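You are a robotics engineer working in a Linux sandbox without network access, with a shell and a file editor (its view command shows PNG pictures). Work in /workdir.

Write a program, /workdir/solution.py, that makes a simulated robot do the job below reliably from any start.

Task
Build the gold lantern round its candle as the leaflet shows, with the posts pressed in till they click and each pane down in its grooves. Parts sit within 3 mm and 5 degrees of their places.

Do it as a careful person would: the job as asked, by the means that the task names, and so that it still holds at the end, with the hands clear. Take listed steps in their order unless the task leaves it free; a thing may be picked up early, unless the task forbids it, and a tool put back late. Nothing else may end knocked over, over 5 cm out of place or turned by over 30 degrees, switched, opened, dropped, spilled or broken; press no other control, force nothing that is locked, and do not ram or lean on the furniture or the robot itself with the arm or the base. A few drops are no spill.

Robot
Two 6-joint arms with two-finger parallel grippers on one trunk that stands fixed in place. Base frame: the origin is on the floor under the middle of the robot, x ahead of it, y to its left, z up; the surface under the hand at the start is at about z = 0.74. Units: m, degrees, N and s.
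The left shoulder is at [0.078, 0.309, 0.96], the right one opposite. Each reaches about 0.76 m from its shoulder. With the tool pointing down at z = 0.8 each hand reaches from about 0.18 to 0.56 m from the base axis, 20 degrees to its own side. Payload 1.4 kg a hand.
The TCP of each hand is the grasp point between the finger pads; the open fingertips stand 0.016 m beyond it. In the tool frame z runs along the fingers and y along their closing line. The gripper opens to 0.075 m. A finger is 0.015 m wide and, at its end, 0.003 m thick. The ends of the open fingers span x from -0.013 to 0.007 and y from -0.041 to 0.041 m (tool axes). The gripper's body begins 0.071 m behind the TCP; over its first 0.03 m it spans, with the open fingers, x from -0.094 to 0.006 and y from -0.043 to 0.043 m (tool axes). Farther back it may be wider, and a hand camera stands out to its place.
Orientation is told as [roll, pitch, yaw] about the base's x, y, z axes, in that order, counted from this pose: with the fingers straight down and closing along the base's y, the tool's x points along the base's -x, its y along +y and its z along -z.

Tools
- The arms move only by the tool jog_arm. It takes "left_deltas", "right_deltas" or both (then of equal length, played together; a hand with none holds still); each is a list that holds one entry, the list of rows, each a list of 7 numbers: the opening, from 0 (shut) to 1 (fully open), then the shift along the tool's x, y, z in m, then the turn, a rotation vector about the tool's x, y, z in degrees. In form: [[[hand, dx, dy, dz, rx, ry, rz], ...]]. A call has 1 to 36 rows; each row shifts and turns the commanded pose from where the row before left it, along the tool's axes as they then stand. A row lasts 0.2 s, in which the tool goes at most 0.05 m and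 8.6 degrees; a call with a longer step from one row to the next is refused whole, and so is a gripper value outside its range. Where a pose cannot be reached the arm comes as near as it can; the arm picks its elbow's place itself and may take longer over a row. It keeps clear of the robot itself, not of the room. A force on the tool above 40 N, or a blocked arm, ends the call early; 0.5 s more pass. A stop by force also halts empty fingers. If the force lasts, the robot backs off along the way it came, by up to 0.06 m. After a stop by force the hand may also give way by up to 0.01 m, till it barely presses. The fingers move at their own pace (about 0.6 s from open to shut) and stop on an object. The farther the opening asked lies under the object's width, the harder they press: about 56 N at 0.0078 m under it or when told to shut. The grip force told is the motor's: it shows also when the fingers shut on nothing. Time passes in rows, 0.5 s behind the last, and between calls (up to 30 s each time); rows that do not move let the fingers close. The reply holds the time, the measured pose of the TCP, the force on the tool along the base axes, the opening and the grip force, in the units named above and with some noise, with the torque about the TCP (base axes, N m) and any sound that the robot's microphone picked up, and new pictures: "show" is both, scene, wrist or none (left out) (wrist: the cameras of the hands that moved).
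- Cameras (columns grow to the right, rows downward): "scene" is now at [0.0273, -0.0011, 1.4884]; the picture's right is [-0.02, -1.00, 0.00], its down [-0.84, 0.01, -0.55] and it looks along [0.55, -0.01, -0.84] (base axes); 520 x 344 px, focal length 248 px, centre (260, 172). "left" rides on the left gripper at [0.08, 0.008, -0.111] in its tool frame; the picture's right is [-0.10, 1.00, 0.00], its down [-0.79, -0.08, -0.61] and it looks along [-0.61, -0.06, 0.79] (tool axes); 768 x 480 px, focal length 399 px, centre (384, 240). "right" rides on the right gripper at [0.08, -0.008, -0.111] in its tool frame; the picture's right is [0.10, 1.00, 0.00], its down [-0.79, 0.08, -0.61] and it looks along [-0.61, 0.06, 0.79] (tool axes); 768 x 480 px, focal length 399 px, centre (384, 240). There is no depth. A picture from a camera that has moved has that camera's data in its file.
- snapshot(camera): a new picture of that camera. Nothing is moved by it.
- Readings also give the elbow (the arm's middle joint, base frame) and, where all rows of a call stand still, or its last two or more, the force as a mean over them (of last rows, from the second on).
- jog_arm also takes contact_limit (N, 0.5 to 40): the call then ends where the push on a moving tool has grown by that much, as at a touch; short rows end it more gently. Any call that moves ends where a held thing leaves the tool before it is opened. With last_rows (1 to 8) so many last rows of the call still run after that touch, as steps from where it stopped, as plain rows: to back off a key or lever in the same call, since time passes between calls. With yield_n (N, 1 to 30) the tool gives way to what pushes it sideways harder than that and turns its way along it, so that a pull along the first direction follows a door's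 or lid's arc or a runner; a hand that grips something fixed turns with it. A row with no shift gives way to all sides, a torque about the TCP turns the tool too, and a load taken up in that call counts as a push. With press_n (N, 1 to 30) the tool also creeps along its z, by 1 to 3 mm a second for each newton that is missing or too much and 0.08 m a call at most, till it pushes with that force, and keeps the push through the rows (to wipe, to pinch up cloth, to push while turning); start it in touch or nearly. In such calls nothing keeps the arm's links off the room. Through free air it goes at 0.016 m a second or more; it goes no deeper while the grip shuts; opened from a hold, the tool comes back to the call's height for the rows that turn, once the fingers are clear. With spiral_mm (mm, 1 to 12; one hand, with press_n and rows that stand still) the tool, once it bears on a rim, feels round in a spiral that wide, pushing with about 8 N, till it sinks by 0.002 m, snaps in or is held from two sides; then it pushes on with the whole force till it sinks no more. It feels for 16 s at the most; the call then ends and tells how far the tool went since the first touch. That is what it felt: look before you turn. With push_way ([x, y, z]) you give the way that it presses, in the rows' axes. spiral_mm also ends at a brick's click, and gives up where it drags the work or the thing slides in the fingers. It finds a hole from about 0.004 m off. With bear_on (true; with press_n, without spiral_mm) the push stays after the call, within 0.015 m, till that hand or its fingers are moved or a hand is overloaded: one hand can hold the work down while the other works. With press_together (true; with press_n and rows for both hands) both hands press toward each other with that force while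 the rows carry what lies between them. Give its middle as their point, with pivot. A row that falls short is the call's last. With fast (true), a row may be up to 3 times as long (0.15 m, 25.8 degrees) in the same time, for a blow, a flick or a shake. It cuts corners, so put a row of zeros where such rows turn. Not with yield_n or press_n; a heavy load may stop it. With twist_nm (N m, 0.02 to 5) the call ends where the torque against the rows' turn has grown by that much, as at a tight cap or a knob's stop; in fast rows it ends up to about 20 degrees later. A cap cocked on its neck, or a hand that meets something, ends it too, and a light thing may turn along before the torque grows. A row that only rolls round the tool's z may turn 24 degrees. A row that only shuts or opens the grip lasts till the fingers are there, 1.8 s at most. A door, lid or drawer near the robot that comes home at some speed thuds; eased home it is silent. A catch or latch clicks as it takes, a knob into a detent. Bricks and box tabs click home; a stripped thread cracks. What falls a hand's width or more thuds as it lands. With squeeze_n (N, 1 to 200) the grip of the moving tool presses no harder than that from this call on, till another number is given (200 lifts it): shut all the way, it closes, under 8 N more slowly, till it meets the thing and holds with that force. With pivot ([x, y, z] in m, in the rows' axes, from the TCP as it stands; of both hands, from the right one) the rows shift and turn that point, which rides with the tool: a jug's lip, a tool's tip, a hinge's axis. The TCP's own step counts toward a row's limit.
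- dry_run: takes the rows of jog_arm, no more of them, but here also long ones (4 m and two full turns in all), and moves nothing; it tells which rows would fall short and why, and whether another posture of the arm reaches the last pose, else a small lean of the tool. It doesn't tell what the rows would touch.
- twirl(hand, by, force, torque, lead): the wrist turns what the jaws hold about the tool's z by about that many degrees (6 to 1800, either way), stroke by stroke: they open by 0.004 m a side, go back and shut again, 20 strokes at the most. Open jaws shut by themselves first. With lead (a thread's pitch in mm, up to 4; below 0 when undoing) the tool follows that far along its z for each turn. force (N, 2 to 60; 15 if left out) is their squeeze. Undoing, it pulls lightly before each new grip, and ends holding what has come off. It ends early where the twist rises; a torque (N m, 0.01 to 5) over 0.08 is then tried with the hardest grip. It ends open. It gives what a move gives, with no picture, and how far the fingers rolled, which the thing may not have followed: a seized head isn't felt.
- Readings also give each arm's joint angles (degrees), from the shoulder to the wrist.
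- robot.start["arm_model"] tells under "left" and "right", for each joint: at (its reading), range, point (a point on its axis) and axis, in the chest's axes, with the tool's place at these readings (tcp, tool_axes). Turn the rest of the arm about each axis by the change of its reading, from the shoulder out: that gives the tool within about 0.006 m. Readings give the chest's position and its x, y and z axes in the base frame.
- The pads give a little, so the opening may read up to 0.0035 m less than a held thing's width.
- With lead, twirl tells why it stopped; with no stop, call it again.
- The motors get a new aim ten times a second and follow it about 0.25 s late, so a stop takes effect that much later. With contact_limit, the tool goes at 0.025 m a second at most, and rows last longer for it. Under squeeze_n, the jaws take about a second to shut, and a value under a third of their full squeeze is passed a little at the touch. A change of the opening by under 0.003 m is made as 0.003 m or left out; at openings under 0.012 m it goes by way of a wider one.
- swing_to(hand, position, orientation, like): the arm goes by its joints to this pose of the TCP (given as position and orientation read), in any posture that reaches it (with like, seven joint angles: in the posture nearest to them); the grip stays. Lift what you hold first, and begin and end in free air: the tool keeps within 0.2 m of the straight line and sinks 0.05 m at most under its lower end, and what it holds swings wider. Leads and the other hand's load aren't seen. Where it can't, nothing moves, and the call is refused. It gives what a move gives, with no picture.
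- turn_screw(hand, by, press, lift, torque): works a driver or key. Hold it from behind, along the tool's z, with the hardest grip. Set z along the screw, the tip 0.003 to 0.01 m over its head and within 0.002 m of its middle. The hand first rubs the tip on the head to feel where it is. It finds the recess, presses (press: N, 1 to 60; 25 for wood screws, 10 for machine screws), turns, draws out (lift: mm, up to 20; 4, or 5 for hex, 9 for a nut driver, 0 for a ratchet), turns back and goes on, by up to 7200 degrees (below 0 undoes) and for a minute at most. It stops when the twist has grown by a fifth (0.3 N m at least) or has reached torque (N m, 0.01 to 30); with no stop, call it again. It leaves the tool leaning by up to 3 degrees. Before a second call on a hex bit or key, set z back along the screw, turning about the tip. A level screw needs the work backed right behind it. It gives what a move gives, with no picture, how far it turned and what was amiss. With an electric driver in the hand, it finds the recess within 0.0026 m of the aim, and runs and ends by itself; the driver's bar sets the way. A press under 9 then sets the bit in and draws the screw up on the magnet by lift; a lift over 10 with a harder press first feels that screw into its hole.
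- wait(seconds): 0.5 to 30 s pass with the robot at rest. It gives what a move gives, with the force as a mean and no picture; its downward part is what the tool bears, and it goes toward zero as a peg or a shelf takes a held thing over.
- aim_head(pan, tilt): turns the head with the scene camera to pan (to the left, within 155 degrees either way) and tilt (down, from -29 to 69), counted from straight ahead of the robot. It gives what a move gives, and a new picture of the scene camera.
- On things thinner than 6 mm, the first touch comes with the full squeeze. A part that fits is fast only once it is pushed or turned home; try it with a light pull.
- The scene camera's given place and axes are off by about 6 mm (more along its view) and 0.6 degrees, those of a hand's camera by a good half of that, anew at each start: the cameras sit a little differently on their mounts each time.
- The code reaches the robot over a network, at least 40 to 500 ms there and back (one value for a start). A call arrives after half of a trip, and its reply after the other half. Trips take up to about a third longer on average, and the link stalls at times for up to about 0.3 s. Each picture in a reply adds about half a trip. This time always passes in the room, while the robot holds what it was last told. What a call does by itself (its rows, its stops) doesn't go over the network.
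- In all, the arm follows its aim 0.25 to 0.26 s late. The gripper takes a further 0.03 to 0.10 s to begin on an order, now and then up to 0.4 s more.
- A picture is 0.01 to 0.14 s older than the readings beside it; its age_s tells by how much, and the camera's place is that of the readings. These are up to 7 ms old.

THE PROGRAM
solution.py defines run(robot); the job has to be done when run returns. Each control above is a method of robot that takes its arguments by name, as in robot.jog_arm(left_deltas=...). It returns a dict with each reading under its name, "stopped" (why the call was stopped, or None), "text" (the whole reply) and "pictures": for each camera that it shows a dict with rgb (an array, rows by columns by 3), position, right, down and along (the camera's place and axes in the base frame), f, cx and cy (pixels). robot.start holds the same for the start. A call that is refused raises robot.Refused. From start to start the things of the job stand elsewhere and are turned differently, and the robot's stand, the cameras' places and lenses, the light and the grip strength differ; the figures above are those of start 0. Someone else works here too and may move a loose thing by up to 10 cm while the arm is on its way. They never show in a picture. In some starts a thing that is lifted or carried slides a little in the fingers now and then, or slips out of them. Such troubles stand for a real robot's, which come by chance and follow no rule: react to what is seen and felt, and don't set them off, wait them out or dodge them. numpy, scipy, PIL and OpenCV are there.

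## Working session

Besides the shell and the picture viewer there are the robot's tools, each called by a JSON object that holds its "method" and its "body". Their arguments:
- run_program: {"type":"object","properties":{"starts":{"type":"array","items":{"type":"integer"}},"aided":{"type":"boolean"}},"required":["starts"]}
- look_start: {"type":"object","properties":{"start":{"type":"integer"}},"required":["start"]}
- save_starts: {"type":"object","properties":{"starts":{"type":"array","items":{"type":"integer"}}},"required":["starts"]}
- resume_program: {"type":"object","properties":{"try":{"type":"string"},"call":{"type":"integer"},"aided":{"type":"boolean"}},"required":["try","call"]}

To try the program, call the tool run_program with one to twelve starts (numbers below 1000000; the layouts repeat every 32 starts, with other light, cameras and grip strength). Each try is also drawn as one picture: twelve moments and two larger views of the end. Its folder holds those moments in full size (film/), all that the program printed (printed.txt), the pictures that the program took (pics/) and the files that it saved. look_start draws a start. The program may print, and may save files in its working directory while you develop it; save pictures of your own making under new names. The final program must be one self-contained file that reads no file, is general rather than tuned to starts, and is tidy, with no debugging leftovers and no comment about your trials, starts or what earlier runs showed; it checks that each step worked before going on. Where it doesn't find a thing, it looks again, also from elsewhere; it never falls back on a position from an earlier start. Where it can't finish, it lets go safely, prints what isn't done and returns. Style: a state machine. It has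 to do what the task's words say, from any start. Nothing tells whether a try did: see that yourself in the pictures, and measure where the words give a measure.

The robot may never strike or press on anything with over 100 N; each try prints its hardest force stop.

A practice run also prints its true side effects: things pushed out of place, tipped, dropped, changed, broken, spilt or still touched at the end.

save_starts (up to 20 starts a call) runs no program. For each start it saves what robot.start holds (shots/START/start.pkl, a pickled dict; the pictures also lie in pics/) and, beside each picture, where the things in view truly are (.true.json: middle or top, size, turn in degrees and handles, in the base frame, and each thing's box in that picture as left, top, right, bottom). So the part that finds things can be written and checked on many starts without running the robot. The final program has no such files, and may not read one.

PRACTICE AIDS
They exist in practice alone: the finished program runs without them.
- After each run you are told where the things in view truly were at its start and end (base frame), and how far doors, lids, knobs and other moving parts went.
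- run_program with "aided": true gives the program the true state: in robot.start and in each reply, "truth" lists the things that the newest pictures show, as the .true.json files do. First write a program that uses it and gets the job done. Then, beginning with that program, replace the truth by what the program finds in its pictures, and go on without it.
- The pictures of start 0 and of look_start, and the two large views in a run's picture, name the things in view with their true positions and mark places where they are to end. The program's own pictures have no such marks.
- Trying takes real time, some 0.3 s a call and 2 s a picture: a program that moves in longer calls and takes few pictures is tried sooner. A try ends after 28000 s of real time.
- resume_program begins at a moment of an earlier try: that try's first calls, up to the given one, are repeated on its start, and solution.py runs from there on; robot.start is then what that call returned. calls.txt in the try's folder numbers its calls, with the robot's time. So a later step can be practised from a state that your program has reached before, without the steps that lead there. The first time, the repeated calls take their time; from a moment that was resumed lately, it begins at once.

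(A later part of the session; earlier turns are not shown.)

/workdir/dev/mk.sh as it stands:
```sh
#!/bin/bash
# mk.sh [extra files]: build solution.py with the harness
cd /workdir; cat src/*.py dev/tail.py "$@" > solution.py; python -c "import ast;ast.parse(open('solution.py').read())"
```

```bash
cd /workdir; cat src/44_route.py src/48_bench.py src/52_plan.py
```

```text
# --------------------------------------------------------------------------
# Routes through free air
# --------------------------------------------------------------------------
def find_route(arm, goal, obstacles, opening, load, margin, random):
    """Joint readings, closely spaced, that lead from the arm's posture to the
    goal with a margin to everything, and the gap at each. None if there is none."""
    ends = np.array([arm.joints(), goal])
    frames = arm.frames(ends)
    end_balls, end_tools = arm_balls(frames, opening, load), frames[:, 6]
    end_gaps = obstacles.gaps(end_balls) - 0.001
    extent = (np.abs(end_balls[..., :2]) + end_balls[..., 3:]).max((0, 1))
    bounds = np.maximum(extent + 0.015, (0.53, 0.56))

    def check(q):
        frames = arm.frames(q)
        rows = arm_balls(frames, opening, load)
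        gaps = obstacles.gaps(rows)
        needed = np.minimum(margin, (end_gaps + 0.2 * distance(frames[:, 6, None], end_tools)).min(1))
        within = (np.abs(rows[..., :2]) + rows[..., 3:] < bounds).all((1, 2))
        return gaps, (gaps >= needed) & within

    def stretch(a, b):
        return np.linspace(a, b, int(np.abs(b - a) @ [0.6, 0.6, 0.5, 0.4, 0.4, 0.2] / 0.45) + 2)[1:]

    nodes = ends
    for count in (0, 80, 240):
        part = random.choice([0, 0.1, 0.5, 0.9, 1], (count, 1))
        extra = ends[0] + (ends[1] - ends[0]) * part
        extra += random.normal(size=(count, 6)) * [10, 22, 22, 25, 12, 12] * random.uniform(0.2, 1.2, (count, 1))
        extra = extra[joint_room(extra) > 3]
        nodes = np.vstack([nodes, extra[check(extra)[1]]]) if len(extra) else nodes
        tools = arm.frames(nodes)[:, 6]
        costs, tried = distance(tools[:, None], tools) + 0.03, {}
        for _ in range(150):
            lengths, before = dijkstra(costs, indices=0, return_predecessors=True)
            if lengths[1] > 5:
                break
            order = [1]
            while order[0]:
                order.insert(0, before[order[0]])
            legs = list(zip(order, order[1:]))
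            for a, b in legs:
                if (a, b) not in tried:
                    q = stretch(nodes[a], nodes[b])
                    tried[a, b] = (q, *check(q))
                if not tried[a, b][2].all():
                    costs[a, b] = costs[b, a] = 9
                    break
            else:
                return [tried[leg][:2] for leg in legs]
    return None


def paced(arm, legs):
    """Poses to command, one a row: slower at corners and where the gap is small."""
    aims = [arm.aim]
    for q, gaps in legs:
        tools = arm.aims_for(q)
        left = np.minimum(distance(tools, aims[-1]), distance(tools, tools[-1]))
        steps = np.clip(np.minimum(gaps, 0.012 + 0.7 * left), 0.008, 0.04)
        for k, T in enumerate(tools):
            ahead = tools[min(k + 1, len(tools) - 1)]
            turn = norm(rotvec(aims[-1][:3, :3].T @ ahead[:3, :3]))
            if k == len(tools) - 1 or distance(aims[-1], ahead) > steps[k] or turn > 8:
                aims.append(T)
    return aims[1:]


# --------------------------------------------------------------------------
# The bench: all things, and keeping track of them
# --------------------------------------------------------------------------
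POST_HOLES = [shift(x, 0, 0.02) for x in (-0.09, -0.03, 0.03, 0.09)]
PANE_SLOTS = [shift(0, y, 0.006) for y in (-0.075, -0.025, 0.025, 0.075)]
PERIODS = {"base": 90, "roof": 90, "candle": 1, "post block": 180, "pane block": 180}


class Bench:
    def __init__(self, robot):
        self.robot, self.belief, self.random = robot, Belief(), np.random.default_rng(1)
        self.left, self.right = self.arms = [Arm(robot, self.belief, side) for side in SIDES]
        self.head = Node(self.belief, [3.5, 3.5, 7, 0.5, 0.5, 0.5])
        kinds = ["base", "roof", "post block", "pane block", "candle"] + ["post"] * 4 + ["pane"] * 4
        self.things = [Thing(self.belief, kind) for kind in kinds]
        self.base, self.roof, self.post_block, self.pane_block, self.candle = self.things[:5]
        self.posts, self.panes = self.things[5:9], self.things[9:]
        for post, hole in zip(self.posts, POST_HOLES):
            post.put(self.post_block, hole, doubt(0.3, 0.2, 0.4, 0.8))
        for pane, slot in zip(self.panes, PANE_SLOTS):
            pane.put(self.pane_block, slot, [0.7, 0.4, 0.2, 0.6, 0.2, 0.4])

    def other(self, arm):
        return self.right if arm is self.left else self.left

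    def placed(self):
        return [thing for thing in self.things if thing.placed()]

    def family(self, head):
        """A thing or an arm's load, with all that rides on it."""
        members = [head] if isinstance(head, Thing) else []
        for thing in self.things:
            if thing.parent is head and thing.known:
                members += self.family(thing)
        return members

    def load(self, arm):
        return [moved_balls(inv(arm.pose()) @ thing.pose(), BALLS[thing.kind]) for thing in self.family(arm)]

    def obstacles(self, arm, without=(), other_arm=True):
        things = [(thing.kind, thing.pose()) for thing in self.placed()
                  if thing not in without and thing not in self.family(arm)]
        return Obstacles(things, self.other(arm).balls() if other_arm else ())

    def screens(self):
        screens = [(PLATFORM_SHAPE, PLATFORM, 0.005)]
        for arm in self.arms:
            frames = arm.frames(arm.joints())[0]
            screens.append((gripper_shape(arm.side, arm.opening)[0], frames[6], 0.001))
            screens += [(shape, frames[link], 0.0) for link, shape in LIMB_SHAPES.items()]
        return screens

    def scene_view(self, pan=0):
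        self.robot.aim_head(pan=pan, tilt=52)
        picture = self.robot.snapshot(camera="scene")["pictures"]["scene"]
        self.head.local = camera_pose(picture)
        return View(picture, self.head, noise=2.0)

    def fit(self, views, things=None):
        return fit_edges(self.belief, views, self.placed() if things is None else things, self.screens)

    def judge(self, views):
        """Fit the belief to views. Gives the things that are seen where they are
        believed to be, and those that should show but do not."""
        def poor(fit):
            return [thing for thing in fit.met if fit.count(thing) >= 25 and fit.share(thing) < 0.55]

        saved, things = self.belief.save(), self.placed()
        fit = self.fit(views)
        suspects, missing, astray = poor(fit), [], fit.share() < 0.55
        for _ in range(2):
            if not poor(fit):
                break
            self.belief.restore(saved)
            for thing in suspects:
                thing.loosen(self.stray(thing) * (thing not in missing))
            for arm in self.arms:
                self.belief.loosen(arm.play, PLAY * 4 * (astray and any(view.camera is arm.camera for view in views)))
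            fit = self.fit(views, [thing for thing in things if thing not in missing])
            missing += poor(fit)
        if poor(fit) or fit.share() < 0.55:
            self.belief.restore(saved)
            return [], missing
        return [thing for thing in fit.met if fit.count(thing) >= 20 and fit.share(thing) >= 0.55], missing

    @staticmethod
    def stray(thing):
        """How far a thing may have got from its place and still be fitted."""
        if thing.parent is ROOM:
            return doubt(7, 0.1, 0.05, 5)
        return doubt(3, 4, 3, 3) if isinstance(thing.parent, Arm) else doubt(1, 3, 1.5, 1.5)

    def look(self, *arms):
        return self.judge([arm.view() for arm in arms])

    def travel(self, arm, goal):
        """Take the tool to a true pose by a route that keeps clear of everything."""
        q = arm.joints_for(goal)[0]
        opening = arm.opening if self.family(arm) else max(arm.opening, arm.asked_opening)
        for margin in (0.025, 0.014, 0.007):
            legs = find_route(arm, q, self.obstacles(arm), opening, self.load(arm), margin, self.random)
            if legs:
                break
        else:
            raise Trouble(f"the {arm.side} arm has no free way")
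        arm.lead = np.eye(4)
        arm.send(paced(arm, legs))
        if arm.halted or distance(arm.pose(), goal) > 0.03:
            raise Trouble(f"the {arm.side} arm did not get there: {arm.halted}")

    def park(self, arm):
        s = SIDES[arm.side]
        goal = tool_pose((0.27, 0.40 * s, 1.03), 15 * s, 20)
        if distance(arm.pose(), goal) > 0.03:
            self.travel(arm, goal)

    def pattern(self, thing):
        riders = [rider for rider in self.family(thing)[1:] if rider.kind in ("post", "pane")]
        own = 0.5 if riders else 1.0
        groups = [(colour, weight * own, points) for colour, weight, points in colour_pattern(thing.kind)]
        for rider in riders:
            colour, weight, points = colour_pattern(rider.kind)[0]
            groups.append((colour, weight * 0.5 / len(riders), carry(rider.local, points / 1000) * 1000))
        return groups

    def search(self, thing, view):
        """Look for a thing all over the table. Tells whether it was found."""
        thing.known = False
        taken, saved, trials = Obstacles([(t.kind, t.pose()) for t in self.placed()], table=False), self.belief.save(), []
        yaws = np.arange(0, 360 if self.family(thing)[1:] else PERIODS[thing.kind], 6)
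        for score, x, y, yaw in colour_search(view, self.pattern(thing), yaws, 6):
            T = standing(x, y, yaw, TABLE)
            if score < 0.45 or taken.gaps(moved_balls(T, BALLS[thing.kind])) < -0.012:
                continue
            thing.put(ROOM, T, doubt(6, 0.1, 0.05, 4))
            fit = self.fit([view])
            trials.append((score + fit.share(*self.family(thing)), score, T, self.belief.save()))
            self.belief.restore(saved)
        thing.known = False
        if trials:
            merit, _, thing.local, state = max(trials, key=lambda trial: trial[0])
            thing.known = merit > 1.45
            if thing.known:
                self.belief.restore(state)
        return thing.known


# --------------------------------------------------------------------------
# Choosing grips, a place to watch from, and a site for the base
# --------------------------------------------------------------------------
PAD = shift(-0.002, 0, 0.007)
SOCKETS = [spin(90 * k) @ shift(0.048, 0.048, 0.02) for k in range(4)]
GROOVES = [spin(90 * k) @ shift(0, 0.048, 0.02) for k in range(4)]
CANDLE_PLACE, ROOF_PLACE = shift(z=0.02), shift(z=0.132)
POST_HEIGHT = 0.12
JOSTLED = doubt(0.5, 0, 0, 0.5)
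WEIGHTS = {"base": 7.0, "roof": 2.3, "candle": 0.7, "post": 0.5, "pane": 0.6}


class Handling:
    """How a kind of thing is held. holds are (cost, tool pose in the thing's frame);
    the thing looks the same after a turn by period. Lengths are in m."""

    def __init__(self, holds, period, width, opening, back, lift, rise):
        self.costs, self.holds = (np.array(column) for column in zip(*holds))
        self.turns = turns(2, np.arange(0, 360, period))
        self.width, self.opening, self.back, self.lift, self.rise = width, opening, back, lift, rise

    def tools(self, T):
        """Tool poses for each hold and each turn, with the thing at T."""
        return T @ self.turns @ self.holds[:, None]


def holds(point, yaws, tilts, best_tilt, at=PAD):
    return [(abs(tilt - best_tilt) / 60, tool_pose(point, yaw, tilt) @ inv(at)) for yaw in yaws for tilt in tilts]


HANDLING = {
    "candle": Handling(holds((0, 0, 0.045), [0], range(0, 66, 8), 16), 15, 0.04, 0.075, 0.055, 0.02, 0.025),
    "post": Handling(holds((0, 0, 0.087), [0], range(8, 56, 6), 22), 90, 0.018, 0.042, 0.055, 0.026, 0.026),
    "pane": Handling(holds((0, 0, 0.105), [0], range(-30, 46, 5), 20), 180, 0.004, 0.026, 0.04, 0.028, 0.132),
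    "roof": Handling(holds((0, 0, 0.058), range(0, 90, 15), range(0, 46, 9), 18), 90, 0.028, 0.06, 0.045, 0.02, 0.026),
    "base": Handling(holds((0, 0, 0.0225), range(0, 90, 15), range(0, 41, 8), 8, shift(0.004, 0, 0.016)), 90,
                     0.05, 0.075, 0.04, 0.008, 0.008),
}


def ease(arm, handling, T, obstacles, lift):
    """For each hold and turn, from 1 down to 0 or less: how well the arm reaches
    a thing at T, lifts it and backs off from it, clear of the obstacles."""
    tools = handling.tools(T)
    flat = tools.reshape(-1, 4, 4)
    phases = np.stack([flat, flat @ shift(z=-handling.back), shift(z=lift) @ flat], 1)
    quality = np.full(len(flat), -1.0)
    near = joint_room(joint_angles(arm.side, flat)) > -7
    if near.any():
        q = arm.joints_for(phases[near].reshape(-1, 4, 4))
        gaps = obstacles.gaps(arm_balls(arm.frames(q), handling.opening))
        quality[near] = np.minimum((joint_room(q) - 1) / 20, (gaps - 0.002) / 0.012).reshape(-1, 3).min(1)
    return np.minimum(quality, 1).reshape(tools.shape[:2])


def strain(quality):
    return np.where(quality > 0, (1 - quality) ** 2 * 2, np.inf)


def best_grip(bench, thing, goal, arms, handling=None):
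    """The cheapest way to take a thing to a goal: (cost, arm, tool pose in the thing's frame)."""
    handling, options = handling or HANDLING[thing.kind], []
    for arm in arms:
        here, there = (bench.obstacles(arm, without, other_arm=False) for without in ([thing], bench.family(thing)))
        take = strain(ease(arm, handling, thing.pose(), here, handling.lift))
        leave = strain(ease(arm, handling, goal, there, handling.rise)).min(1)
        costs = take + (leave + handling.costs)[:, None]
        hold, turn = np.unravel_index(costs.argmin(), costs.shape)
        options.append((costs[hold, turn], arm, handling.turns[turn] @ handling.holds[hold]))
    return min(options, key=lambda option: option[0])


def best_turn(bench, arm, thing, goal, handling):
    """Of the poses at the goal that look alike, the easiest for a held thing, and its cost."""
    held = Handling([(0, inv(thing.pose()) @ arm.pose())], 360 / len(handling.turns), handling.width,
                    handling.opening, handling.back, handling.lift, handling.rise)
    costs = strain(ease(arm, held, goal, bench.obstacles(arm, other_arm=False), handling.rise))[0]
    costs = costs + 0.1 * distance(held.tools(goal)[0], arm.pose())
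    return held.turns[costs.argmin()], costs.min()


def best_view(bench, arm, target, points, across=None, busy=None):
    """A tool pose from which the arm's camera sees points round a target well, if
    possible at right angles to a direction. busy gives tool poses and the load of
    the other arm, the first of them as it will stand for the picture."""
    obstacles, other = bench.obstacles(arm, other_arm=busy is None), bench.other(arm)
    screens = [(thing.shape, thing.pose(), -0.001) for thing in bench.placed() if thing.parent is not other]
    screens.append((PLATFORM_SHAPE, PLATFORM, 0.0))
    frames = other.frames(other.joints() if busy is None else other.joints_for(busy[0]))
    if busy is not None:
        obstacles.balls = shunned(arm_balls(frames, 0.045, busy[1]))
    screens += [(shape, frames[0, link], 0.0) for link, shape in LIMB_SHAPES.items()]
    screens.append((gripper_shape(other.side, other.opening)[0], frames[0, 6], 0.0))
    tools, merits = [], []
    for yaw, slope, span in itertools.product(range(-180, 180, 15), (16, 26, 37, 49, 62), (0.23, 0.28, 0.34, 0.42)):
        way = -tool_pose((0, 0, 0), yaw, 90 - slope)[:3, 2]
        T = tool_pose((0, 0, 0), yaw, 62 - slope)
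        T[:3, 3] = target + way * span - T[:3, :3] @ arm.camera.local[:3, 3]
        tools.append(T)
        merits.append((1.15 - (0 if across is None else (way @ across) ** 2)) * np.cos(np.radians(slope - 20)) / span)
    tools, merits = np.array(tools), np.array(merits)
    near = joint_room(joint_angles(arm.side, tools)) > 8
    tools, merits = tools[near], merits[near]
    q = arm.joints_for(tools)
    rows = arm_balls(arm.frames(q), FULL_OPENING)
    inside = (np.abs(rows[..., :2]) + rows[..., 3:] < np.maximum((0.55, 0.56), np.abs(target[:2]))).all((1, 2))
    free = inside & (joint_room(q) > 4) & (obstacles.gaps(rows) > 0.018)
    own, best = gripper_shape(arm.side, FULL_OPENING)[0], (0.0, None)
    for merit, T in sorted(zip(merits[free], tools[free]), key=lambda pair: -pair[0]):
        if merit <= best[0]:
            break
        camera = T @ arm.camera.local
        seen = carry(inv(camera), points)
        shown = (np.abs(seen[:, :2]) < seen[:, 2:] * (0.9, 0.57)).all(1)
        shown &= ~hidden_by(screens + [(own, T, 0.003)], camera[:3, 3], points)
        merit *= shown.mean() ** 2 * (1 - 0.3 * min(1, float(distance(T, arm.pose())) / 0.3))
        best = max(best, (merit, T), key=lambda pair: pair[0])
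    return best[1]


def site_cost(bench, site, movable):
    """How hard it would be to build on a base at this site; infinite if it cannot be done."""
    lantern = [("post", site @ socket) for socket in SOCKETS]
    cost = 0.0
    for arm, parts, places in ((bench.left, bench.posts, SOCKETS), (bench.right, bench.panes, GROOVES),
                               (bench.left, [bench.roof], [ROOF_PLACE])):
        handling, worst = HANDLING[parts[0].kind], 0.0
        obstacles = bench.obstacles(arm, movable + parts[:1] * (len(parts) == 1), other_arm=False)
        leave = [strain(ease(arm, handling, site @ place, obstacles, handling.rise)).min(1) for place in places]
        for part in (part for part in parts if part.placed() and part.parent is not bench.base):
            around = bench.obstacles(arm, movable + parts, other_arm=False)
            take = strain(ease(arm, handling, part.pose(), around, handling.lift)).min(1)
            if take.min() == np.inf:
                take = handling.costs
            else:
                around.things += lantern
                take = strain(ease(arm, handling, part.pose(), around, handling.lift)).min(1)
            worst = max(worst, *[(take + place + handling.costs).min() for place in leave])
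        cost += worst
    return cost


def best_site(bench, movable):
    """Where the base should stand, and the cost. Things in movable are not in the way."""
    here = bench.base.pose()
    others = Obstacles([(thing.kind, thing.pose()) for thing in bench.placed() if thing not in movable], table=False)
    sites = np.array([standing(x, y, yaw, TABLE) for x, y, yaw in
                      lattice(np.arange(0.28, 0.45, 0.02), np.arange(-0.21, 0.1, 0.02), (-12, 3, 18))])
    gaps = others.gaps(moved_balls(sites, BALLS["base"]))
    guesses = np.linalg.norm(sites[:, :2, 3] - (0.33, -0.06), axis=1) * 4 + np.abs(sites[:, 1, 0] - 0.05) * 0.5
    guesses += np.where(gaps > 0.015, ramp(gaps, 0.05, 0.015) * 0.5, np.inf)
    best = (site_cost(bench, here, movable) - 0.2 + norm(here[:2, 3] - (0.33, -0.06)) * 4, here)
    for _ in range(12):
        k = guesses.argmin()
        if guesses[k] < best[0]:
            best = min(best, (guesses[k] + site_cost(bench, sites[k], movable), sites[k]), key=lambda pair: pair[0])
        guesses[distance(sites, sites[k]) < 0.03] = np.inf
    return best


def best_draw(bench, panes, groove):
    """A pane to hold the pane block by, the grip, and a shift of the block that brings all panes in reach."""
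    block, arm, handling = bench.pane_block, bench.right, HANDLING["pane"]
    home, family = block.local, bench.family(block)
    others = Obstacles([(thing.kind, thing.pose()) for thing in bench.placed() if thing not in family], table=False)
    handle = min(panes, key=lambda pane: norm(pane.point()[:2] - arm_foot(arm.side)[:2]))

    def handle_costs():
        return strain(ease(arm, handling, handle.pose(), bench.obstacles(arm, [handle], other_arm=False), 0))

    start, first, options = block.pose(), handle_costs(), [(np.inf, None, None, None)]
    inward = bearing(arm_foot(arm.side) - block.point())
    for turn, length in itertools.product((0, -20, 20, -45, 45), np.arange(0.03, 0.2, 0.025)):
        way = pose(t=heading(inward + turn) * length)
        swept = moved_balls(np.array([blend(start, way @ start, part) for part in np.linspace(0, 1, 8)]), BALLS[block.kind])
        gaps = others.gaps(swept)
        if gaps.min() > min(0.012, gaps[0] - 0.001) and swept[..., 0].min() > 0.25:
            block.local = way @ home
            costs = first + handle_costs() + handling.costs[:, None]
            hold, k = np.unravel_index(costs.argmin(), costs.shape)
            worst = max(best_grip(bench, pane, groove, [arm])[0] for pane in panes if pane is not handle)
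            options.append((costs.min() / 2 + worst + 3 * length + abs(turn) / 200, handle,
                            handling.turns[k] @ handling.holds[hold], way))
            block.local = home
    return min(options, key=lambda option: option[0])
```

```bash
cd /workdir; cat src/56_skills.py src/60_machine.py
```

```text
# --------------------------------------------------------------------------
# Taking things and setting them in
# --------------------------------------------------------------------------
def see(bench, wanted, *arms):
    """Look with these hands, and insist that each wanted thing, or what rides on it, shows where it should."""
    for _ in range(2):
        seen, missing = bench.look(*arms)
        lost = [thing for thing in wanted if sum((t in seen) - (t in missing) for t in bench.family(thing)) < 1]
        if not lost:
            return
    raise Trouble(f"the {lost[0].kind} is not seen where it should be")


def make_room(bench, arm, tools):
    """Send the other arm away if it is near these poses of this arm."""
    rows = arm_balls(arm.frames(arm.joints_for(np.array(tools))), FULL_OPENING, bench.load(arm))
    if Obstacles([], bench.other(arm).balls(), table=False).gaps(rows).min() < 0.012:
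        bench.park(bench.other(arm))


def grip(bench, arm, thing, hold):
    """Grip a thing with the tool at hold, given in the thing's frame."""
    def short_of(length):
        return thing.pose() @ hold @ shift(z=-length)

    handling = HANDLING[thing.kind]
    arm.asked_opening = handling.opening
    for _ in range(3):
        make_room(bench, arm, [short_of(handling.back), short_of(0)])
        bench.travel(arm, short_of(handling.back))
        see(bench, [thing], arm)
        if distance(arm.pose(), short_of(handling.back)) < 0.015:
            break
    arm.settle(short_of(handling.back - 0.015), 0.003)
    arm.steer(short_of(0.006))
    see(bench, [thing], arm)
    arm.settle(short_of(0), 0.0014)
    arm.grip(0.0)
    if not arm.holds(handling.width):
        raise Trouble(f"the fingers missed the {thing.kind}")


def take(bench, arm, thing, hold):
    """Grip a thing and lift it. The fingers centre it and turn it square to them."""
    grip(bench, arm, thing, hold)
    hold = hold @ nudge(offset(inv(thing.pose() @ hold) @ arm.pose()) * [1, 0, 1, 0, 1, 0])
    thing.parent.loosen(JOSTLED)
    thing.put(arm, inv(hold), doubt(1, 1, 1.5, 1), (hold @ PAD)[:3, 3])
    lifted = shift(z=HANDLING[thing.kind].lift) @ arm.pose()
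    arm.weight, arm.lead = sum(WEIGHTS[part.kind] for part in bench.family(arm)), np.eye(4)
    arm.settle(lifted, 0.0025)
    see(bench, [thing], arm)


def drag_block(bench, arm, handle, hold, way):
    """Slide the pane block over the table by one of its panes."""
    block, handling = handle.parent, HANDLING[handle.kind]
    make_room(bench, arm, [way @ handle.pose() @ hold])
    grip(bench, arm, handle, hold)
    start, first = arm.pose(), block.local
    try:
        for part in np.linspace(0, 1, int(norm(way[:3, 3]) / 0.015) + 2)[1:]:
            arm.steer(blend(start, way @ start, part))
        arm.settle(way @ start, 0.003)
    finally:
        block.local = shift(*(arm.point() - start[:3, 3])[:2]) @ first
        block.loosen(doubt(3, 0, 0, 3))
    arm.relax()
    arm.grip(handling.opening)
    arm.steer(arm.pose() @ shift(z=-handling.back), 0.012)
    see(bench, [block], arm)


def back_off(bench, arm):
    """Get a hand out of a tight place: upward with a load, else backward."""
    load = bench.load(arm)
    lengths = np.arange(0, 0.14 if load else 0.07, 0.01)
    tools = np.array([shift(z=k) @ arm.pose() if load else arm.pose() @ shift(z=-k) for k in lengths])
    q = arm.joints_for(tools)
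    gaps = bench.obstacles(arm, other_arm=False).gaps(arm_balls(arm.frames(q), arm.opening, load))
    best = np.where(np.minimum.accumulate(joint_room(q)) > -2, np.minimum(gaps, 0.02), -1).argmax()
    for tool in tools[1:best + 1][::-2][::-1]:
        arm.steer(tool)


class Carry:
    """A thing in a hand, bound for a place on another thing."""

    def __init__(self, bench, thing, onto, place):
        self.bench, self.thing, self.onto, self.place = bench, thing, onto, place
        self.arm, self.eyes, self.handling = thing.parent, [thing.parent], HANDLING[thing.kind]
        turn, cost = best_turn(bench, self.arm, thing, onto.pose() @ place, self.handling)
        if cost == np.inf:
            raise Trouble(f"the {thing.kind} cannot be set in as it is held")
        self.place, self.landmarks = place @ turn, []

    def tool(self, away):
        """The tool's pose when the thing is this far away from its place."""
        return self.onto.pose() @ self.place @ away @ inv(self.thing.pose()) @ self.arm.pose()

    def away(self):
        return inv(self.onto.pose() @ self.place) @ self.thing.pose()

    def height(self):
        return self.away()[2, 3]

    def look(self):
        see(self.bench, [self.thing] + self.landmarks, *self.eyes)

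    def arrive(self):
        for _ in range(3):
            over = self.tool(shift(z=self.handling.rise))
            make_room(self.bench, self.arm, [over, self.tool(np.eye(4))])
            self.bench.travel(self.arm, over)
            self.thing.loosen(doubt(1, 1, 1, 1))
            self.look()
            if distance(self.arm.pose(), self.tool(shift(z=self.handling.rise))) < 0.02:
                return
        raise Trouble(f"the {self.thing.kind} does not get over its place")

    def watch(self, points, across):
        """Bring the other hand to where it sees some points at the place, across a direction."""
        other, points = self.bench.other(self.arm), carry(self.onto.pose() @ self.place, points)
        tools = np.array([self.tool(shift(z=self.handling.rise * part)) for part in (1, 0.5, 0)])
        goal = best_view(self.bench, other, points.mean(0), points, across, (tools, self.bench.load(self.arm)))
        if goal is not None:
            other.asked_opening = FULL_OPENING
            self.bench.travel(other, goal)
            self.bench.look(other)
            self.eyes, self.landmarks = [self.arm, other], [self.onto]

    def steer(self, *aways):
        for away in aways:
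            self.arm.steer(self.tool(away))

    def settle(self, away, tolerance):
        self.arm.settle(self.tool(away), tolerance, inv(self.arm.pose()) @ self.thing.pose())

    def touched(self):
        """Look again after a touch, which may have moved things a little."""
        self.thing.loosen(doubt(0.3, 0.5, 0.4, 0.3))
        self.onto.loosen(JOSTLED)
        self.bench.belief.loosen(self.arm.play, PLAY * 0.7)
        self.look()

    def let_go(self):
        self.arm.weight = 0.0
        self.arm.relax()
        self.arm.grip(self.handling.opening)
        if self.onto is ROOM:
            T = self.thing.pose()
            self.thing.put(ROOM, standing(*T[:2, 3], yaw_of(T), TABLE), doubt(2.5, 0.1, 0.05, 1.5))
        else:
            self.thing.put(self.onto, self.place, doubt(0.5, 2, 0.7, 0.7))
        self.onto.loosen(JOSTLED)
        self.arm.steer(self.arm.pose() @ shift(z=-self.handling.back), 0.012)
        self.look()


def lower_base(job):
    bench, arm, over = job.bench, job.arm, shift(z=job.handling.rise)
    path = np.array([blend(arm.pose(), job.tool(over), part) for part in np.linspace(0, 1, 25)])
    make_room(bench, arm, path[::4])
    q, obstacles = arm.joints_for(path), bench.obstacles(arm)
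    obstacles.floor = 0.0
    gaps = obstacles.gaps(arm_balls(arm.frames(q), arm.opening, bench.load(arm)))
    if joint_room(q).min() > 0 and gaps.min() > min(0.008, gaps[0] - 0.001):
        for tool in path[6::6]:
            arm.steer(tool, 0.012)
    else:
        job.arrive()
    job.thing.loosen(doubt(1, 1, 1, 1))
    job.look()
    job.steer(shift(z=0.004), np.eye(4), shift(z=-0.003))


def lower_candle(job):
    job.landmarks = [job.onto]
    job.arrive()
    job.steer(shift(z=0.016))
    job.look()
    job.settle(shift(z=0.012), 0.0012)
    job.steer(shift(z=0.006), shift(z=0.002), shift(z=-0.001))
    job.touched()
    if job.height() > 0.003:
        raise Trouble("the candle did not go into the ring")


def press_post(job):
    arm = job.arm
    job.landmarks = [job.onto]
    job.arrive()
    job.watch(lattice((-0.011, 0.011), (-0.011, 0.011), (0.002, 0.015, 0.04)),
              heading(bearing(job.thing.point() - arm.camera.point())))
    for _ in range(4):
        job.steer(shift(z=0.021))
        job.look()
        job.steer(shift(z=0.018))
        job.settle(shift(z=0.0155), 0.0009)
        job.steer(shift(z=0.012), shift(z=0.008), shift(z=0.004))
        if job.height() < 0.009:
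            break
        arm.relax()
    else:
        raise Trouble("the post does not find its socket")
    job.steer(shift(z=0.001))
    q, clicks = arm.joints(), arm.clicks
    for force in range(8, 50, 4):
        arm.send(arm.aims_for(q, force), 0.01)
        if arm.clicks > clicks or arm.halted:
            break
    arm.send(arm.aims_for(q), 0.015)
    if arm.clicks == clicks:
        raise Trouble("the post did not click")


def slide_pane(job):
    """One corner goes into its groove first, and its post guides the other corner in."""
    def cocked(x, z, tilt=3.0):
        return pose(rot(Y * tilt), (x / 1000, 0, POST_HEIGHT + z / 1000))

    job.arrive()
    job.watch(lattice((-0.043, -0.035, 0.035, 0.043), [0], (0.11, 0.123, 0.135)),
              (job.onto.pose() @ job.place)[:3, 0])
    for _ in range(4):
        job.steer(cocked(-1, 11))
        job.look()
        job.steer(cocked(-1, 7))
        job.settle(cocked(-1.2, 4.5), 0.0009)
        job.steer(cocked(-1.2, 1.5), cocked(-1, -1), cocked(0.6, -3), cocked(1.2, -6), cocked(1.2, -9, 2))
        job.touched()
        if job.height() < POST_HEIGHT - 0.005:
            break
        job.arm.relax()
    else:
        raise Trouble("the pane does not find its grooves")
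    for z in (0.105, 0.09, 0.07, 0.05, 0.03, 0.012, 0.003, -0.002):
        job.steer(shift(z=z))
    job.touched()


def lower_roof(job):
    job.arrive()
    job.watch(lattice((-0.06, 0.06), (-0.06, 0.06), (-0.1, -0.05, -0.01, 0.02)),
              heading(bearing(job.thing.point() - job.arm.camera.point())))
    for _ in range(4):
        job.steer(shift(z=0.018))
        job.look()
        job.steer(shift(z=0.014))
        job.settle(shift(z=0.0105), 0.0009)
        job.steer(shift(z=0.007), shift(z=0.003), shift(z=-0.001))
        job.touched()
        if job.height() < 0.0028:
            return
        job.arm.relax()
    raise Trouble("the roof does not go down over the posts")


# --------------------------------------------------------------------------
# The state machine. Each state is a method that returns the next one.
# --------------------------------------------------------------------------
class Builder:
    def __init__(self, robot):
        self.robot, self.bench = robot, Bench(robot)
        self.sited, self.troubles = False, 0
        self.drawn = None

    def run(self, state):
        while state:
            try:
                state = state()
            except (Trouble, self.robot.Refused) as trouble:
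                print("Trouble:", trouble)
                self.troubles += 1
                state = self.recover if self.troubles < 4 else None

    def recover(self):
        bench = self.bench
        for arm in bench.arms:
            for thing in bench.family(arm)[:1]:
                if not arm.holds(HANDLING[thing.kind].width):
                    print(f"The {thing.kind} has slipped out of the fingers.")
                    thing.parent, thing.known, arm.weight = ROOM, False, 0.0
            arm.relax()
            if not bench.family(arm) and arm.asked_opening == 0:
                arm.grip(arm.opening + 0.02)
            back_off(bench, arm)
        return self.survey

    def survey(self):
        bench = self.bench
        for arm in bench.arms:
            bench.park(arm)
        view = bench.scene_view()
        if bench.placed():
            seen, missing = bench.judge([view])
            for thing in bench.things:
                if thing.parent is ROOM and sum((t in seen) - (t in missing) for t in bench.family(thing)) < 1:
                    thing.known = False
        for thing in bench.things:
            if not thing.known and not (thing.kind in PERIODS and bench.search(thing, view)):
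                self.troubles += 9
                raise Trouble(f"the {thing.kind} is not found")
        for arm in bench.arms:
            bench.look(arm)
        return self.decide

    def seated(self, part):
        if part.parent is not self.bench.base:
            return False
        error = self.bench.belief.x[part.slots]
        return norm(error[:3]) < 2.5 and norm(error[3:5]) < 3

    def free(self, places, parts):
        """The places on the base that none of these parts is in."""
        taken = [part.local for part in parts if self.seated(part)]
        return [place for place in places if all(norm(place[:3, 3] - T[:3, 3]) > 0.01 for T in taken)]

    def decide(self):
        bench = self.bench
        if not self.sited:
            return self.site_base
        if not self.seated(bench.candle):
            return self.set_candle
        if self.free(SOCKETS, bench.posts):
            return self.set_post
        if self.free(GROOVES, bench.panes):
            return self.set_pane
        if not self.seated(bench.roof):
            return self.set_roof
        return self.inspect

    def fetch(self, things, onto, place):
        """Lift whichever of these things is easiest to take to a place, unless one is in a hand."""
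        bench, goal = self.bench, onto.pose() @ place
        for thing in things:
            if thing.parent in bench.arms:
                return Carry(bench, thing, onto, place)
        options = [(*best_grip(bench, thing, goal, bench.arms), thing) for thing in things]
        cost, arm, hold, thing = min(options, key=lambda option: option[0])
        if cost == np.inf:
            raise Trouble(f"no hand can take a {thing.kind} to its place")
        take(bench, arm, thing, hold)
        return Carry(bench, thing, onto, place)

    def site_base(self):
        bench = self.bench
        cost, site = best_site(bench, bench.family(bench.base))
        if bench.candle.parent is ROOM and best_site(bench, [bench.base, bench.candle])[0] < cost - 0.3:
            return self.set_candle
        if distance(site, bench.base.pose()) > 0.001:
            job = self.fetch([bench.base], ROOM, site)
            lower_base(job)
            job.let_go()
        self.sited = True
        return self.decide

    def set_candle(self):
        job = self.fetch([self.bench.candle], self.bench.base, CANDLE_PLACE)
        lower_candle(job)
        job.let_go()
        return self.decide

    def farthest(self, places, arm):
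        return max(places, key=lambda place: norm((self.bench.base.pose() @ place)[:2, 3] - arm_foot(arm.side)[:2]))

    def set_post(self):
        bench = self.bench
        socket = self.farthest(self.free(SOCKETS, bench.posts), bench.left)
        job = self.fetch([post for post in bench.posts if not self.seated(post)], bench.base, socket)
        press_post(job)
        job.let_go()
        return self.decide

    def set_pane(self):
        bench = self.bench
        groove = self.farthest(self.free(GROOVES, bench.panes), bench.right)
        panes = [pane for pane in bench.panes if not self.seated(pane)]
        if self.drawn:
            panes.remove(self.drawn[0])
            if not panes:
                return self.return_block
        elif len(panes) > 1 and all(pane.parent is bench.pane_block for pane in panes):
            goal = bench.base.pose() @ groove
            worst = max(best_grip(bench, pane, goal, bench.arms)[0] for pane in panes)
            if worst > 1.6:
                cost, handle, hold, way = best_draw(bench, panes, goal)
                if cost < worst:
                    self.drawn = handle, hold, bench.pane_block.point()
                    drag_block(bench, bench.right, handle, hold, way)
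                    return self.decide
        job = self.fetch(panes, bench.base, groove)
        slide_pane(job)
        job.let_go()
        return self.decide

    def return_block(self):
        handle, hold, home = self.drawn
        drag_block(self.bench, self.bench.right, handle, hold, shift(*(home - self.bench.pane_block.point())[:2]))
        self.drawn = None
        return self.decide

    def set_roof(self):
        job = self.fetch([self.bench.roof], self.bench.base, ROOF_PLACE)
        lower_roof(job)
        job.let_go()
        return self.decide

    def inspect(self):
        for arm in self.bench.arms:
            self.bench.park(arm)


def run(robot):
    builder = Builder(robot)
    builder.run(builder.survey)
```

```bash
cd /workdir; bash dev/mk.sh; cat dev/lg.sh; cat dev/v.py; cat dev/load.py; ls runs
```

```text
#!/bin/bash
# lg.sh run from to [grep -v pattern]
f=$(ls -d /workdir/runs/$(printf %03d $((10#${1%_*})))_*${1#*_}/log.txt 2>/dev/null || ls -d /workdir/runs/$(printf %03d $((10#$1)))_*/log.txt)
awk -v a=$2 -v b=$3 '{if ($0 ~ /^ *[0-9]+ (t|LOOK)/) n=$1; if (n>=a && n<=b) print}' $f | grep -Ev "${4:-xxxx}" | sed 's/  */ /g; s/rows sum//; s/\[ /[/g; s/ \]/]/g' | cut -c1-210
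from load import *
import _all
src=open(W+'dev/tail.py').read()
exec(src[src.index('def nodes_of'):src.index('_judge=')])
def rundir(r): return sorted(glob.glob(W+'runs/%03d_*'%int(str(r).split('_')[0])+(str(r).split('_')[1] if '_' in str(r) else '')))[0]
def picture(d,n,cam):
    f=sorted((f for f in glob.glob(d+'/pics/*.png') if not os.path.basename(f).startswith('000')),key=lambda f:int(os.path.basename(f).split('_')[0]))[n]
    assert cam in f,(f,cam)
    j=json.load(open(f[:-4]+'.json'));rgb=cv2.imread(f)[...,::-1].copy()
    return dict(j,rgb=rgb)
_B=[]
def bench0():
    if not _B: _B.append(Bench(Fake(shot(0))))
    return _B[0]
def open_look(r,n,when='before'):
    d=rundir(r);L=pickle.load(open(f'{d}/look_{n:03d}.pkl','rb'));B=bench0();load_state(B,L[when])
    P=[picture(d,k,c) for k,c in L['pics']]
    V=[View(p,B.head,2.0) if c=='scene' else View(p,getattr(B,c).camera) for p,(k,c) in zip(P,L['pics'])]
    return B,V,P,L
def overlay(B,v,p,z=1,box=None,col=(0,255,0),im=None):
    if im is None:
        im=p['rgb'][...,::-1].copy()
        if box: im=im[box[1]:box[3],box[0]:box[2]]
        im=cv2.resize(im,None,fx=z,fy=z,interpolation=cv2.INTER_CUBIC)
    pts,_,num=visible_edges(v,B.placed(),B.screens())
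    for u in v.pixels(carry(inv(v.camera.pose()),pts)):
        u=(u+.5-(box[:2] if box else 0))*z-.5
        cv2.circle(im,(int(u[0]*16),int(u[1]*16)),12 if z<2 else 18,col,-1,cv2.LINE_AA,4)
    return im
def around(B,v,point,half):
    u=v.pixels(carry(inv(v.camera.pose()),point));u=np.clip(u,half,v.size-half).astype(int)
    return (u[0]-half[0],u[1]-half[1],u[0]+half[0],u[1]+half[1])
if __name__=='__main__':
    # v.py run n[,n..] [thing[:dz] zoom]
    r=sys.argv[1];ims=[]
    for n in map(int,sys.argv[2].split(',')):
        B,V,P,L=open_look(r,n,'after')
        for v,p in zip(V,P):
            box,z=None,1
            if len(sys.argv)>3:
                name,_,dz=sys.argv[3].partition(':');z=float(sys.argv[4]);th=[t for t in B.things if label(B,t)==name][0]
                box=around(B,v,carry(th.pose(),[0,0,float(dz or 0)/1000]),np.array([int(320/z),int(240/z)]))
            im=overlay(B,v,p,z,box)
            ims.append(im if v.camera is B.head else im[::-1,::-1])
    grid(ims,min(2,len(ims)),flip=False)
import glob,pickle,sys,os,time
W='/workdir/'
def source(upto=99): return ''.join(open(f).read() for f in sorted(glob.glob(W+'src/*.py')) if int(os.path.basename(f)[:2])<=upto)
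open(W+'dev/_all.py','w').write(source())
from _all import *
np.set_printoptions(precision=2,suppress=True,linewidth=170)
def grid(ims,cols,out='a',flip=True):
    ims=[i[::-1,::-1] if flip else i for i in ims]
    H=max(a.shape[0] for a in ims);Wd=max(a.shape[1] for a in ims)
    ims=[cv2.copyMakeBorder(np.ascontiguousarray(a),0,H-a.shape[0],0,Wd-a.shape[1],0) for a in ims]
    while len(ims)%cols: ims.append(ims[0]*0)
    cv2.imwrite(W+'view/%s.png'%out,np.vstack([np.hstack(ims[i:i+cols]) for i in range(0,len(ims),cols)]))
def rpy2R(o): return Rotation.from_euler('xyz',o,degrees=True).as_matrix()@np.diag([-1.,1,-1])
import json
NAMES={'lantern base':'base','lantern roof':'roof','lantern candle':'candle','lantern post':'post','trellis pane':'pane','post block':'post block','slotted block':'pane block'}
def truth_things(items):
    out=[]
    for t in items:
        if t['name'] in NAMES:
            k=NAMES[t['name']];z=t['foot_top_z'][0]+(.013 if k=='post' else 0)
            T=standing(*t['centre'][:2],t['yaw'],z)
            if not any(k==a and norm(T[:3,3]-b[:3,3])<.005 for a,b in out): out.append((k,T))
    return out
_LAY={}
def layout(start):
    s=start%32
    if s not in _LAY:
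        items=sum([json.load(open(f))['things'] for f in glob.glob(W+f'shots/{s}/pics/*.true.json')],[])
        _LAY[s]=truth_things(items)
    return _LAY[s]

def shot(s): return pickle.load(open(W+f'shots/{s}/start.pkl','rb'))
class Fake:
    def __init__(s,d): s.start=d
    def snapshot(s,camera): return s.start
def true_bench(s):
    B=Bench(Fake(shot(s)));L=layout(s);tr=dict(L)
    for k,blk,z in(('post','post block',0),('pane','pane block',0)):
        P=[T for kk,T in L if kk==k]
        if blk not in tr: tr[blk]=standing(*np.mean([T[:2,3] for T in P],0),yaw_of(P[0]),.74)
    for th in B.things[:5]: th.put(ROOM,tr[th.kind],np.zeros(6))
    return B
002_start1
004_start0
005_start6
006_start6
007_start6
008_start6
009_start15
009_start2
009_start3
010_start6
011_start6
012_start6
013_start6
014_start6
015_start6
016_start6
017_start6
```

{"method": "run_program", "body": {"starts": [0,1], "aided": true}}

```text
start 0: the program ran to its end; ended at 147 s after 97 calls; force stops 0; side effects: lantern post is still touched; picture: runs/018_start0/film.png
truly, at the start (base frame, m): lantern base middle [0.507, -0.085, 0.754], turned 8.0 degrees; lantern candle middle [0.47, 0.077, 0.78], turned 45.0 degrees; lantern roof middle [0.458, 0.224, 0.776], turned -162.0 degrees; trellis pane middle [0.307, -0.315, 0.804], turned -96.0 degrees; trellis pane middle [0.357, -0.32, 0.804], turned -96.0 degrees; trellis pane middle [0.407, -0.325, 0.804], turned -96.0 degrees; trellis pane middle [0.456, -0.33, 0.804], turned -96.0 degrees; lantern post middle [0.635, 0.245, 0.813], turned -90.0 degrees; lantern post middle [0.636, 0.185, 0.813], turned -90.0 degrees; lantern post middle [0.636, 0.125, 0.813], turned -90.0 degrees; lantern post middle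 [0.636, 0.065, 0.813], turned -90.0 degrees; slotted block middle [0.382, -0.323, 0.753], turned -96.0 degrees
truly, at the end (base frame, m): lantern base middle [0.317, -0.047, 0.754], turned 3.0 degrees; lantern candle middle [0.317, -0.048, 0.8], turned 46.0 degrees; lantern roof middle [0.458, 0.224, 0.776], turned -162.0 degrees; trellis pane middle [0.307, -0.315, 0.804], turned -96.0 degrees; trellis pane middle [0.357, -0.32, 0.804], turned -96.0 degrees; trellis pane middle [0.407, -0.325, 0.804], turned -96.0 degrees; trellis pane middle [0.456, -0.33, 0.804], turned -96.0 degrees; lantern post middle [0.635, 0.245, 0.813], turned -90.0 degrees; lantern post middle [0.367, -0.092, 0.838], turned -86.0 degrees; lantern post middle [0.636, 0.125, 0.813], turned -90.0 degrees; lantern post middle [0.636, 0.065, 0.813], turned -90.0 degrees; slotted block middle [0.382, -0.323, 0.753], turned -96.0 degrees; post block middle [0.636, 0.155, 0.75], turned -90.0 degrees; large crystal ball middle [0.51, -0.625, 0.757], turned -90.0 degrees
69 set_post Trouble: the base is not seen where it should be
78 set_post Trouble: the base is not seen where it should be
88 set_post Trouble: the base is not seen where it should be
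97 set_post Trouble: the base is not seen where it should be
calls 97 pics 39 real s 152 cpu 14

start 1: the program ran to its end; ended at 131 s after 91 calls; force stops 0; side effects: lantern post is still touched; picture: runs/018_start1/film.png
truly, at the start (base frame, m): lantern base middle [0.438, 0.1, 0.754], turned 64.0 degrees; lantern candle middle [0.606, 0.085, 0.78], turned 72.0 degrees; lantern roof middle [0.429, 0.366, 0.776], turned -68.0 degrees; trellis pane middle [0.366, -0.253, 0.804], turned -123.0 degrees; trellis pane middle [0.408, -0.28, 0.804], turned -123.0 degrees; trellis pane middle [0.45, -0.307, 0.804], turned -123.0 degrees; trellis pane middle [0.492, -0.335, 0.804], turned -123.0 degrees; lantern post middle [0.649, 0.358, 0.813], turned -87.0 degrees; lantern post middle [0.652, 0.298, 0.813], turned -87.0 degrees; lantern post middle [0.655, 0.238, 0.813], turned -87.0 degrees; lantern post middle [0.658, 0.178, 0.813], turned -87.0 degrees; slotted block middle [0.429, -0.294, 0.753], turned -123.0 degrees; large crystal ball middle [0.56, -0.575, 0.757], turned -90.0 degrees; cross arm middle [0.425, -0.725, 0.761], turned -90.0 degrees
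truly, at the end (base frame, m): lantern base middle [0.327, -0.059, 0.754], turned 3.0 degrees; lantern candle middle [0.327, -0.059, 0.8], turned 15.0 degrees; lantern roof middle [0.429, 0.366, 0.776], turned -68.0 degrees; trellis pane middle [0.366, -0.253, 0.804], turned -123.0 degrees; trellis pane middle [0.408, -0.28, 0.804], turned -123.0 degrees; trellis pane middle [0.45, -0.307, 0.804], turned -123.0 degrees; trellis pane middle [0.492, -0.335, 0.804], turned -123.0 degrees; lantern post middle [0.649, 0.358, 0.813], turned -87.0 degrees; lantern post middle [0.652, 0.298, 0.813], turned -87.0 degrees; lantern post middle [0.375, -0.104, 0.84], turned -87.0 degrees; lantern post middle [0.657, 0.178, 0.813], turned -87.0 degrees; slotted block middle [0.429, -0.294, 0.753], turned -123.0 degrees; large crystal ball middle [0.56, -0.575, 0.757], turned -90.0 degrees
64 set_post Trouble: the base is not seen where it should be
73 set_post Trouble: the base is not seen where it should be
82 set_post Trouble: the base is not seen where it should be
91 set_post Trouble: the base is not seen where it should be
calls 91 pics 39 real s 142 cpu 16
```

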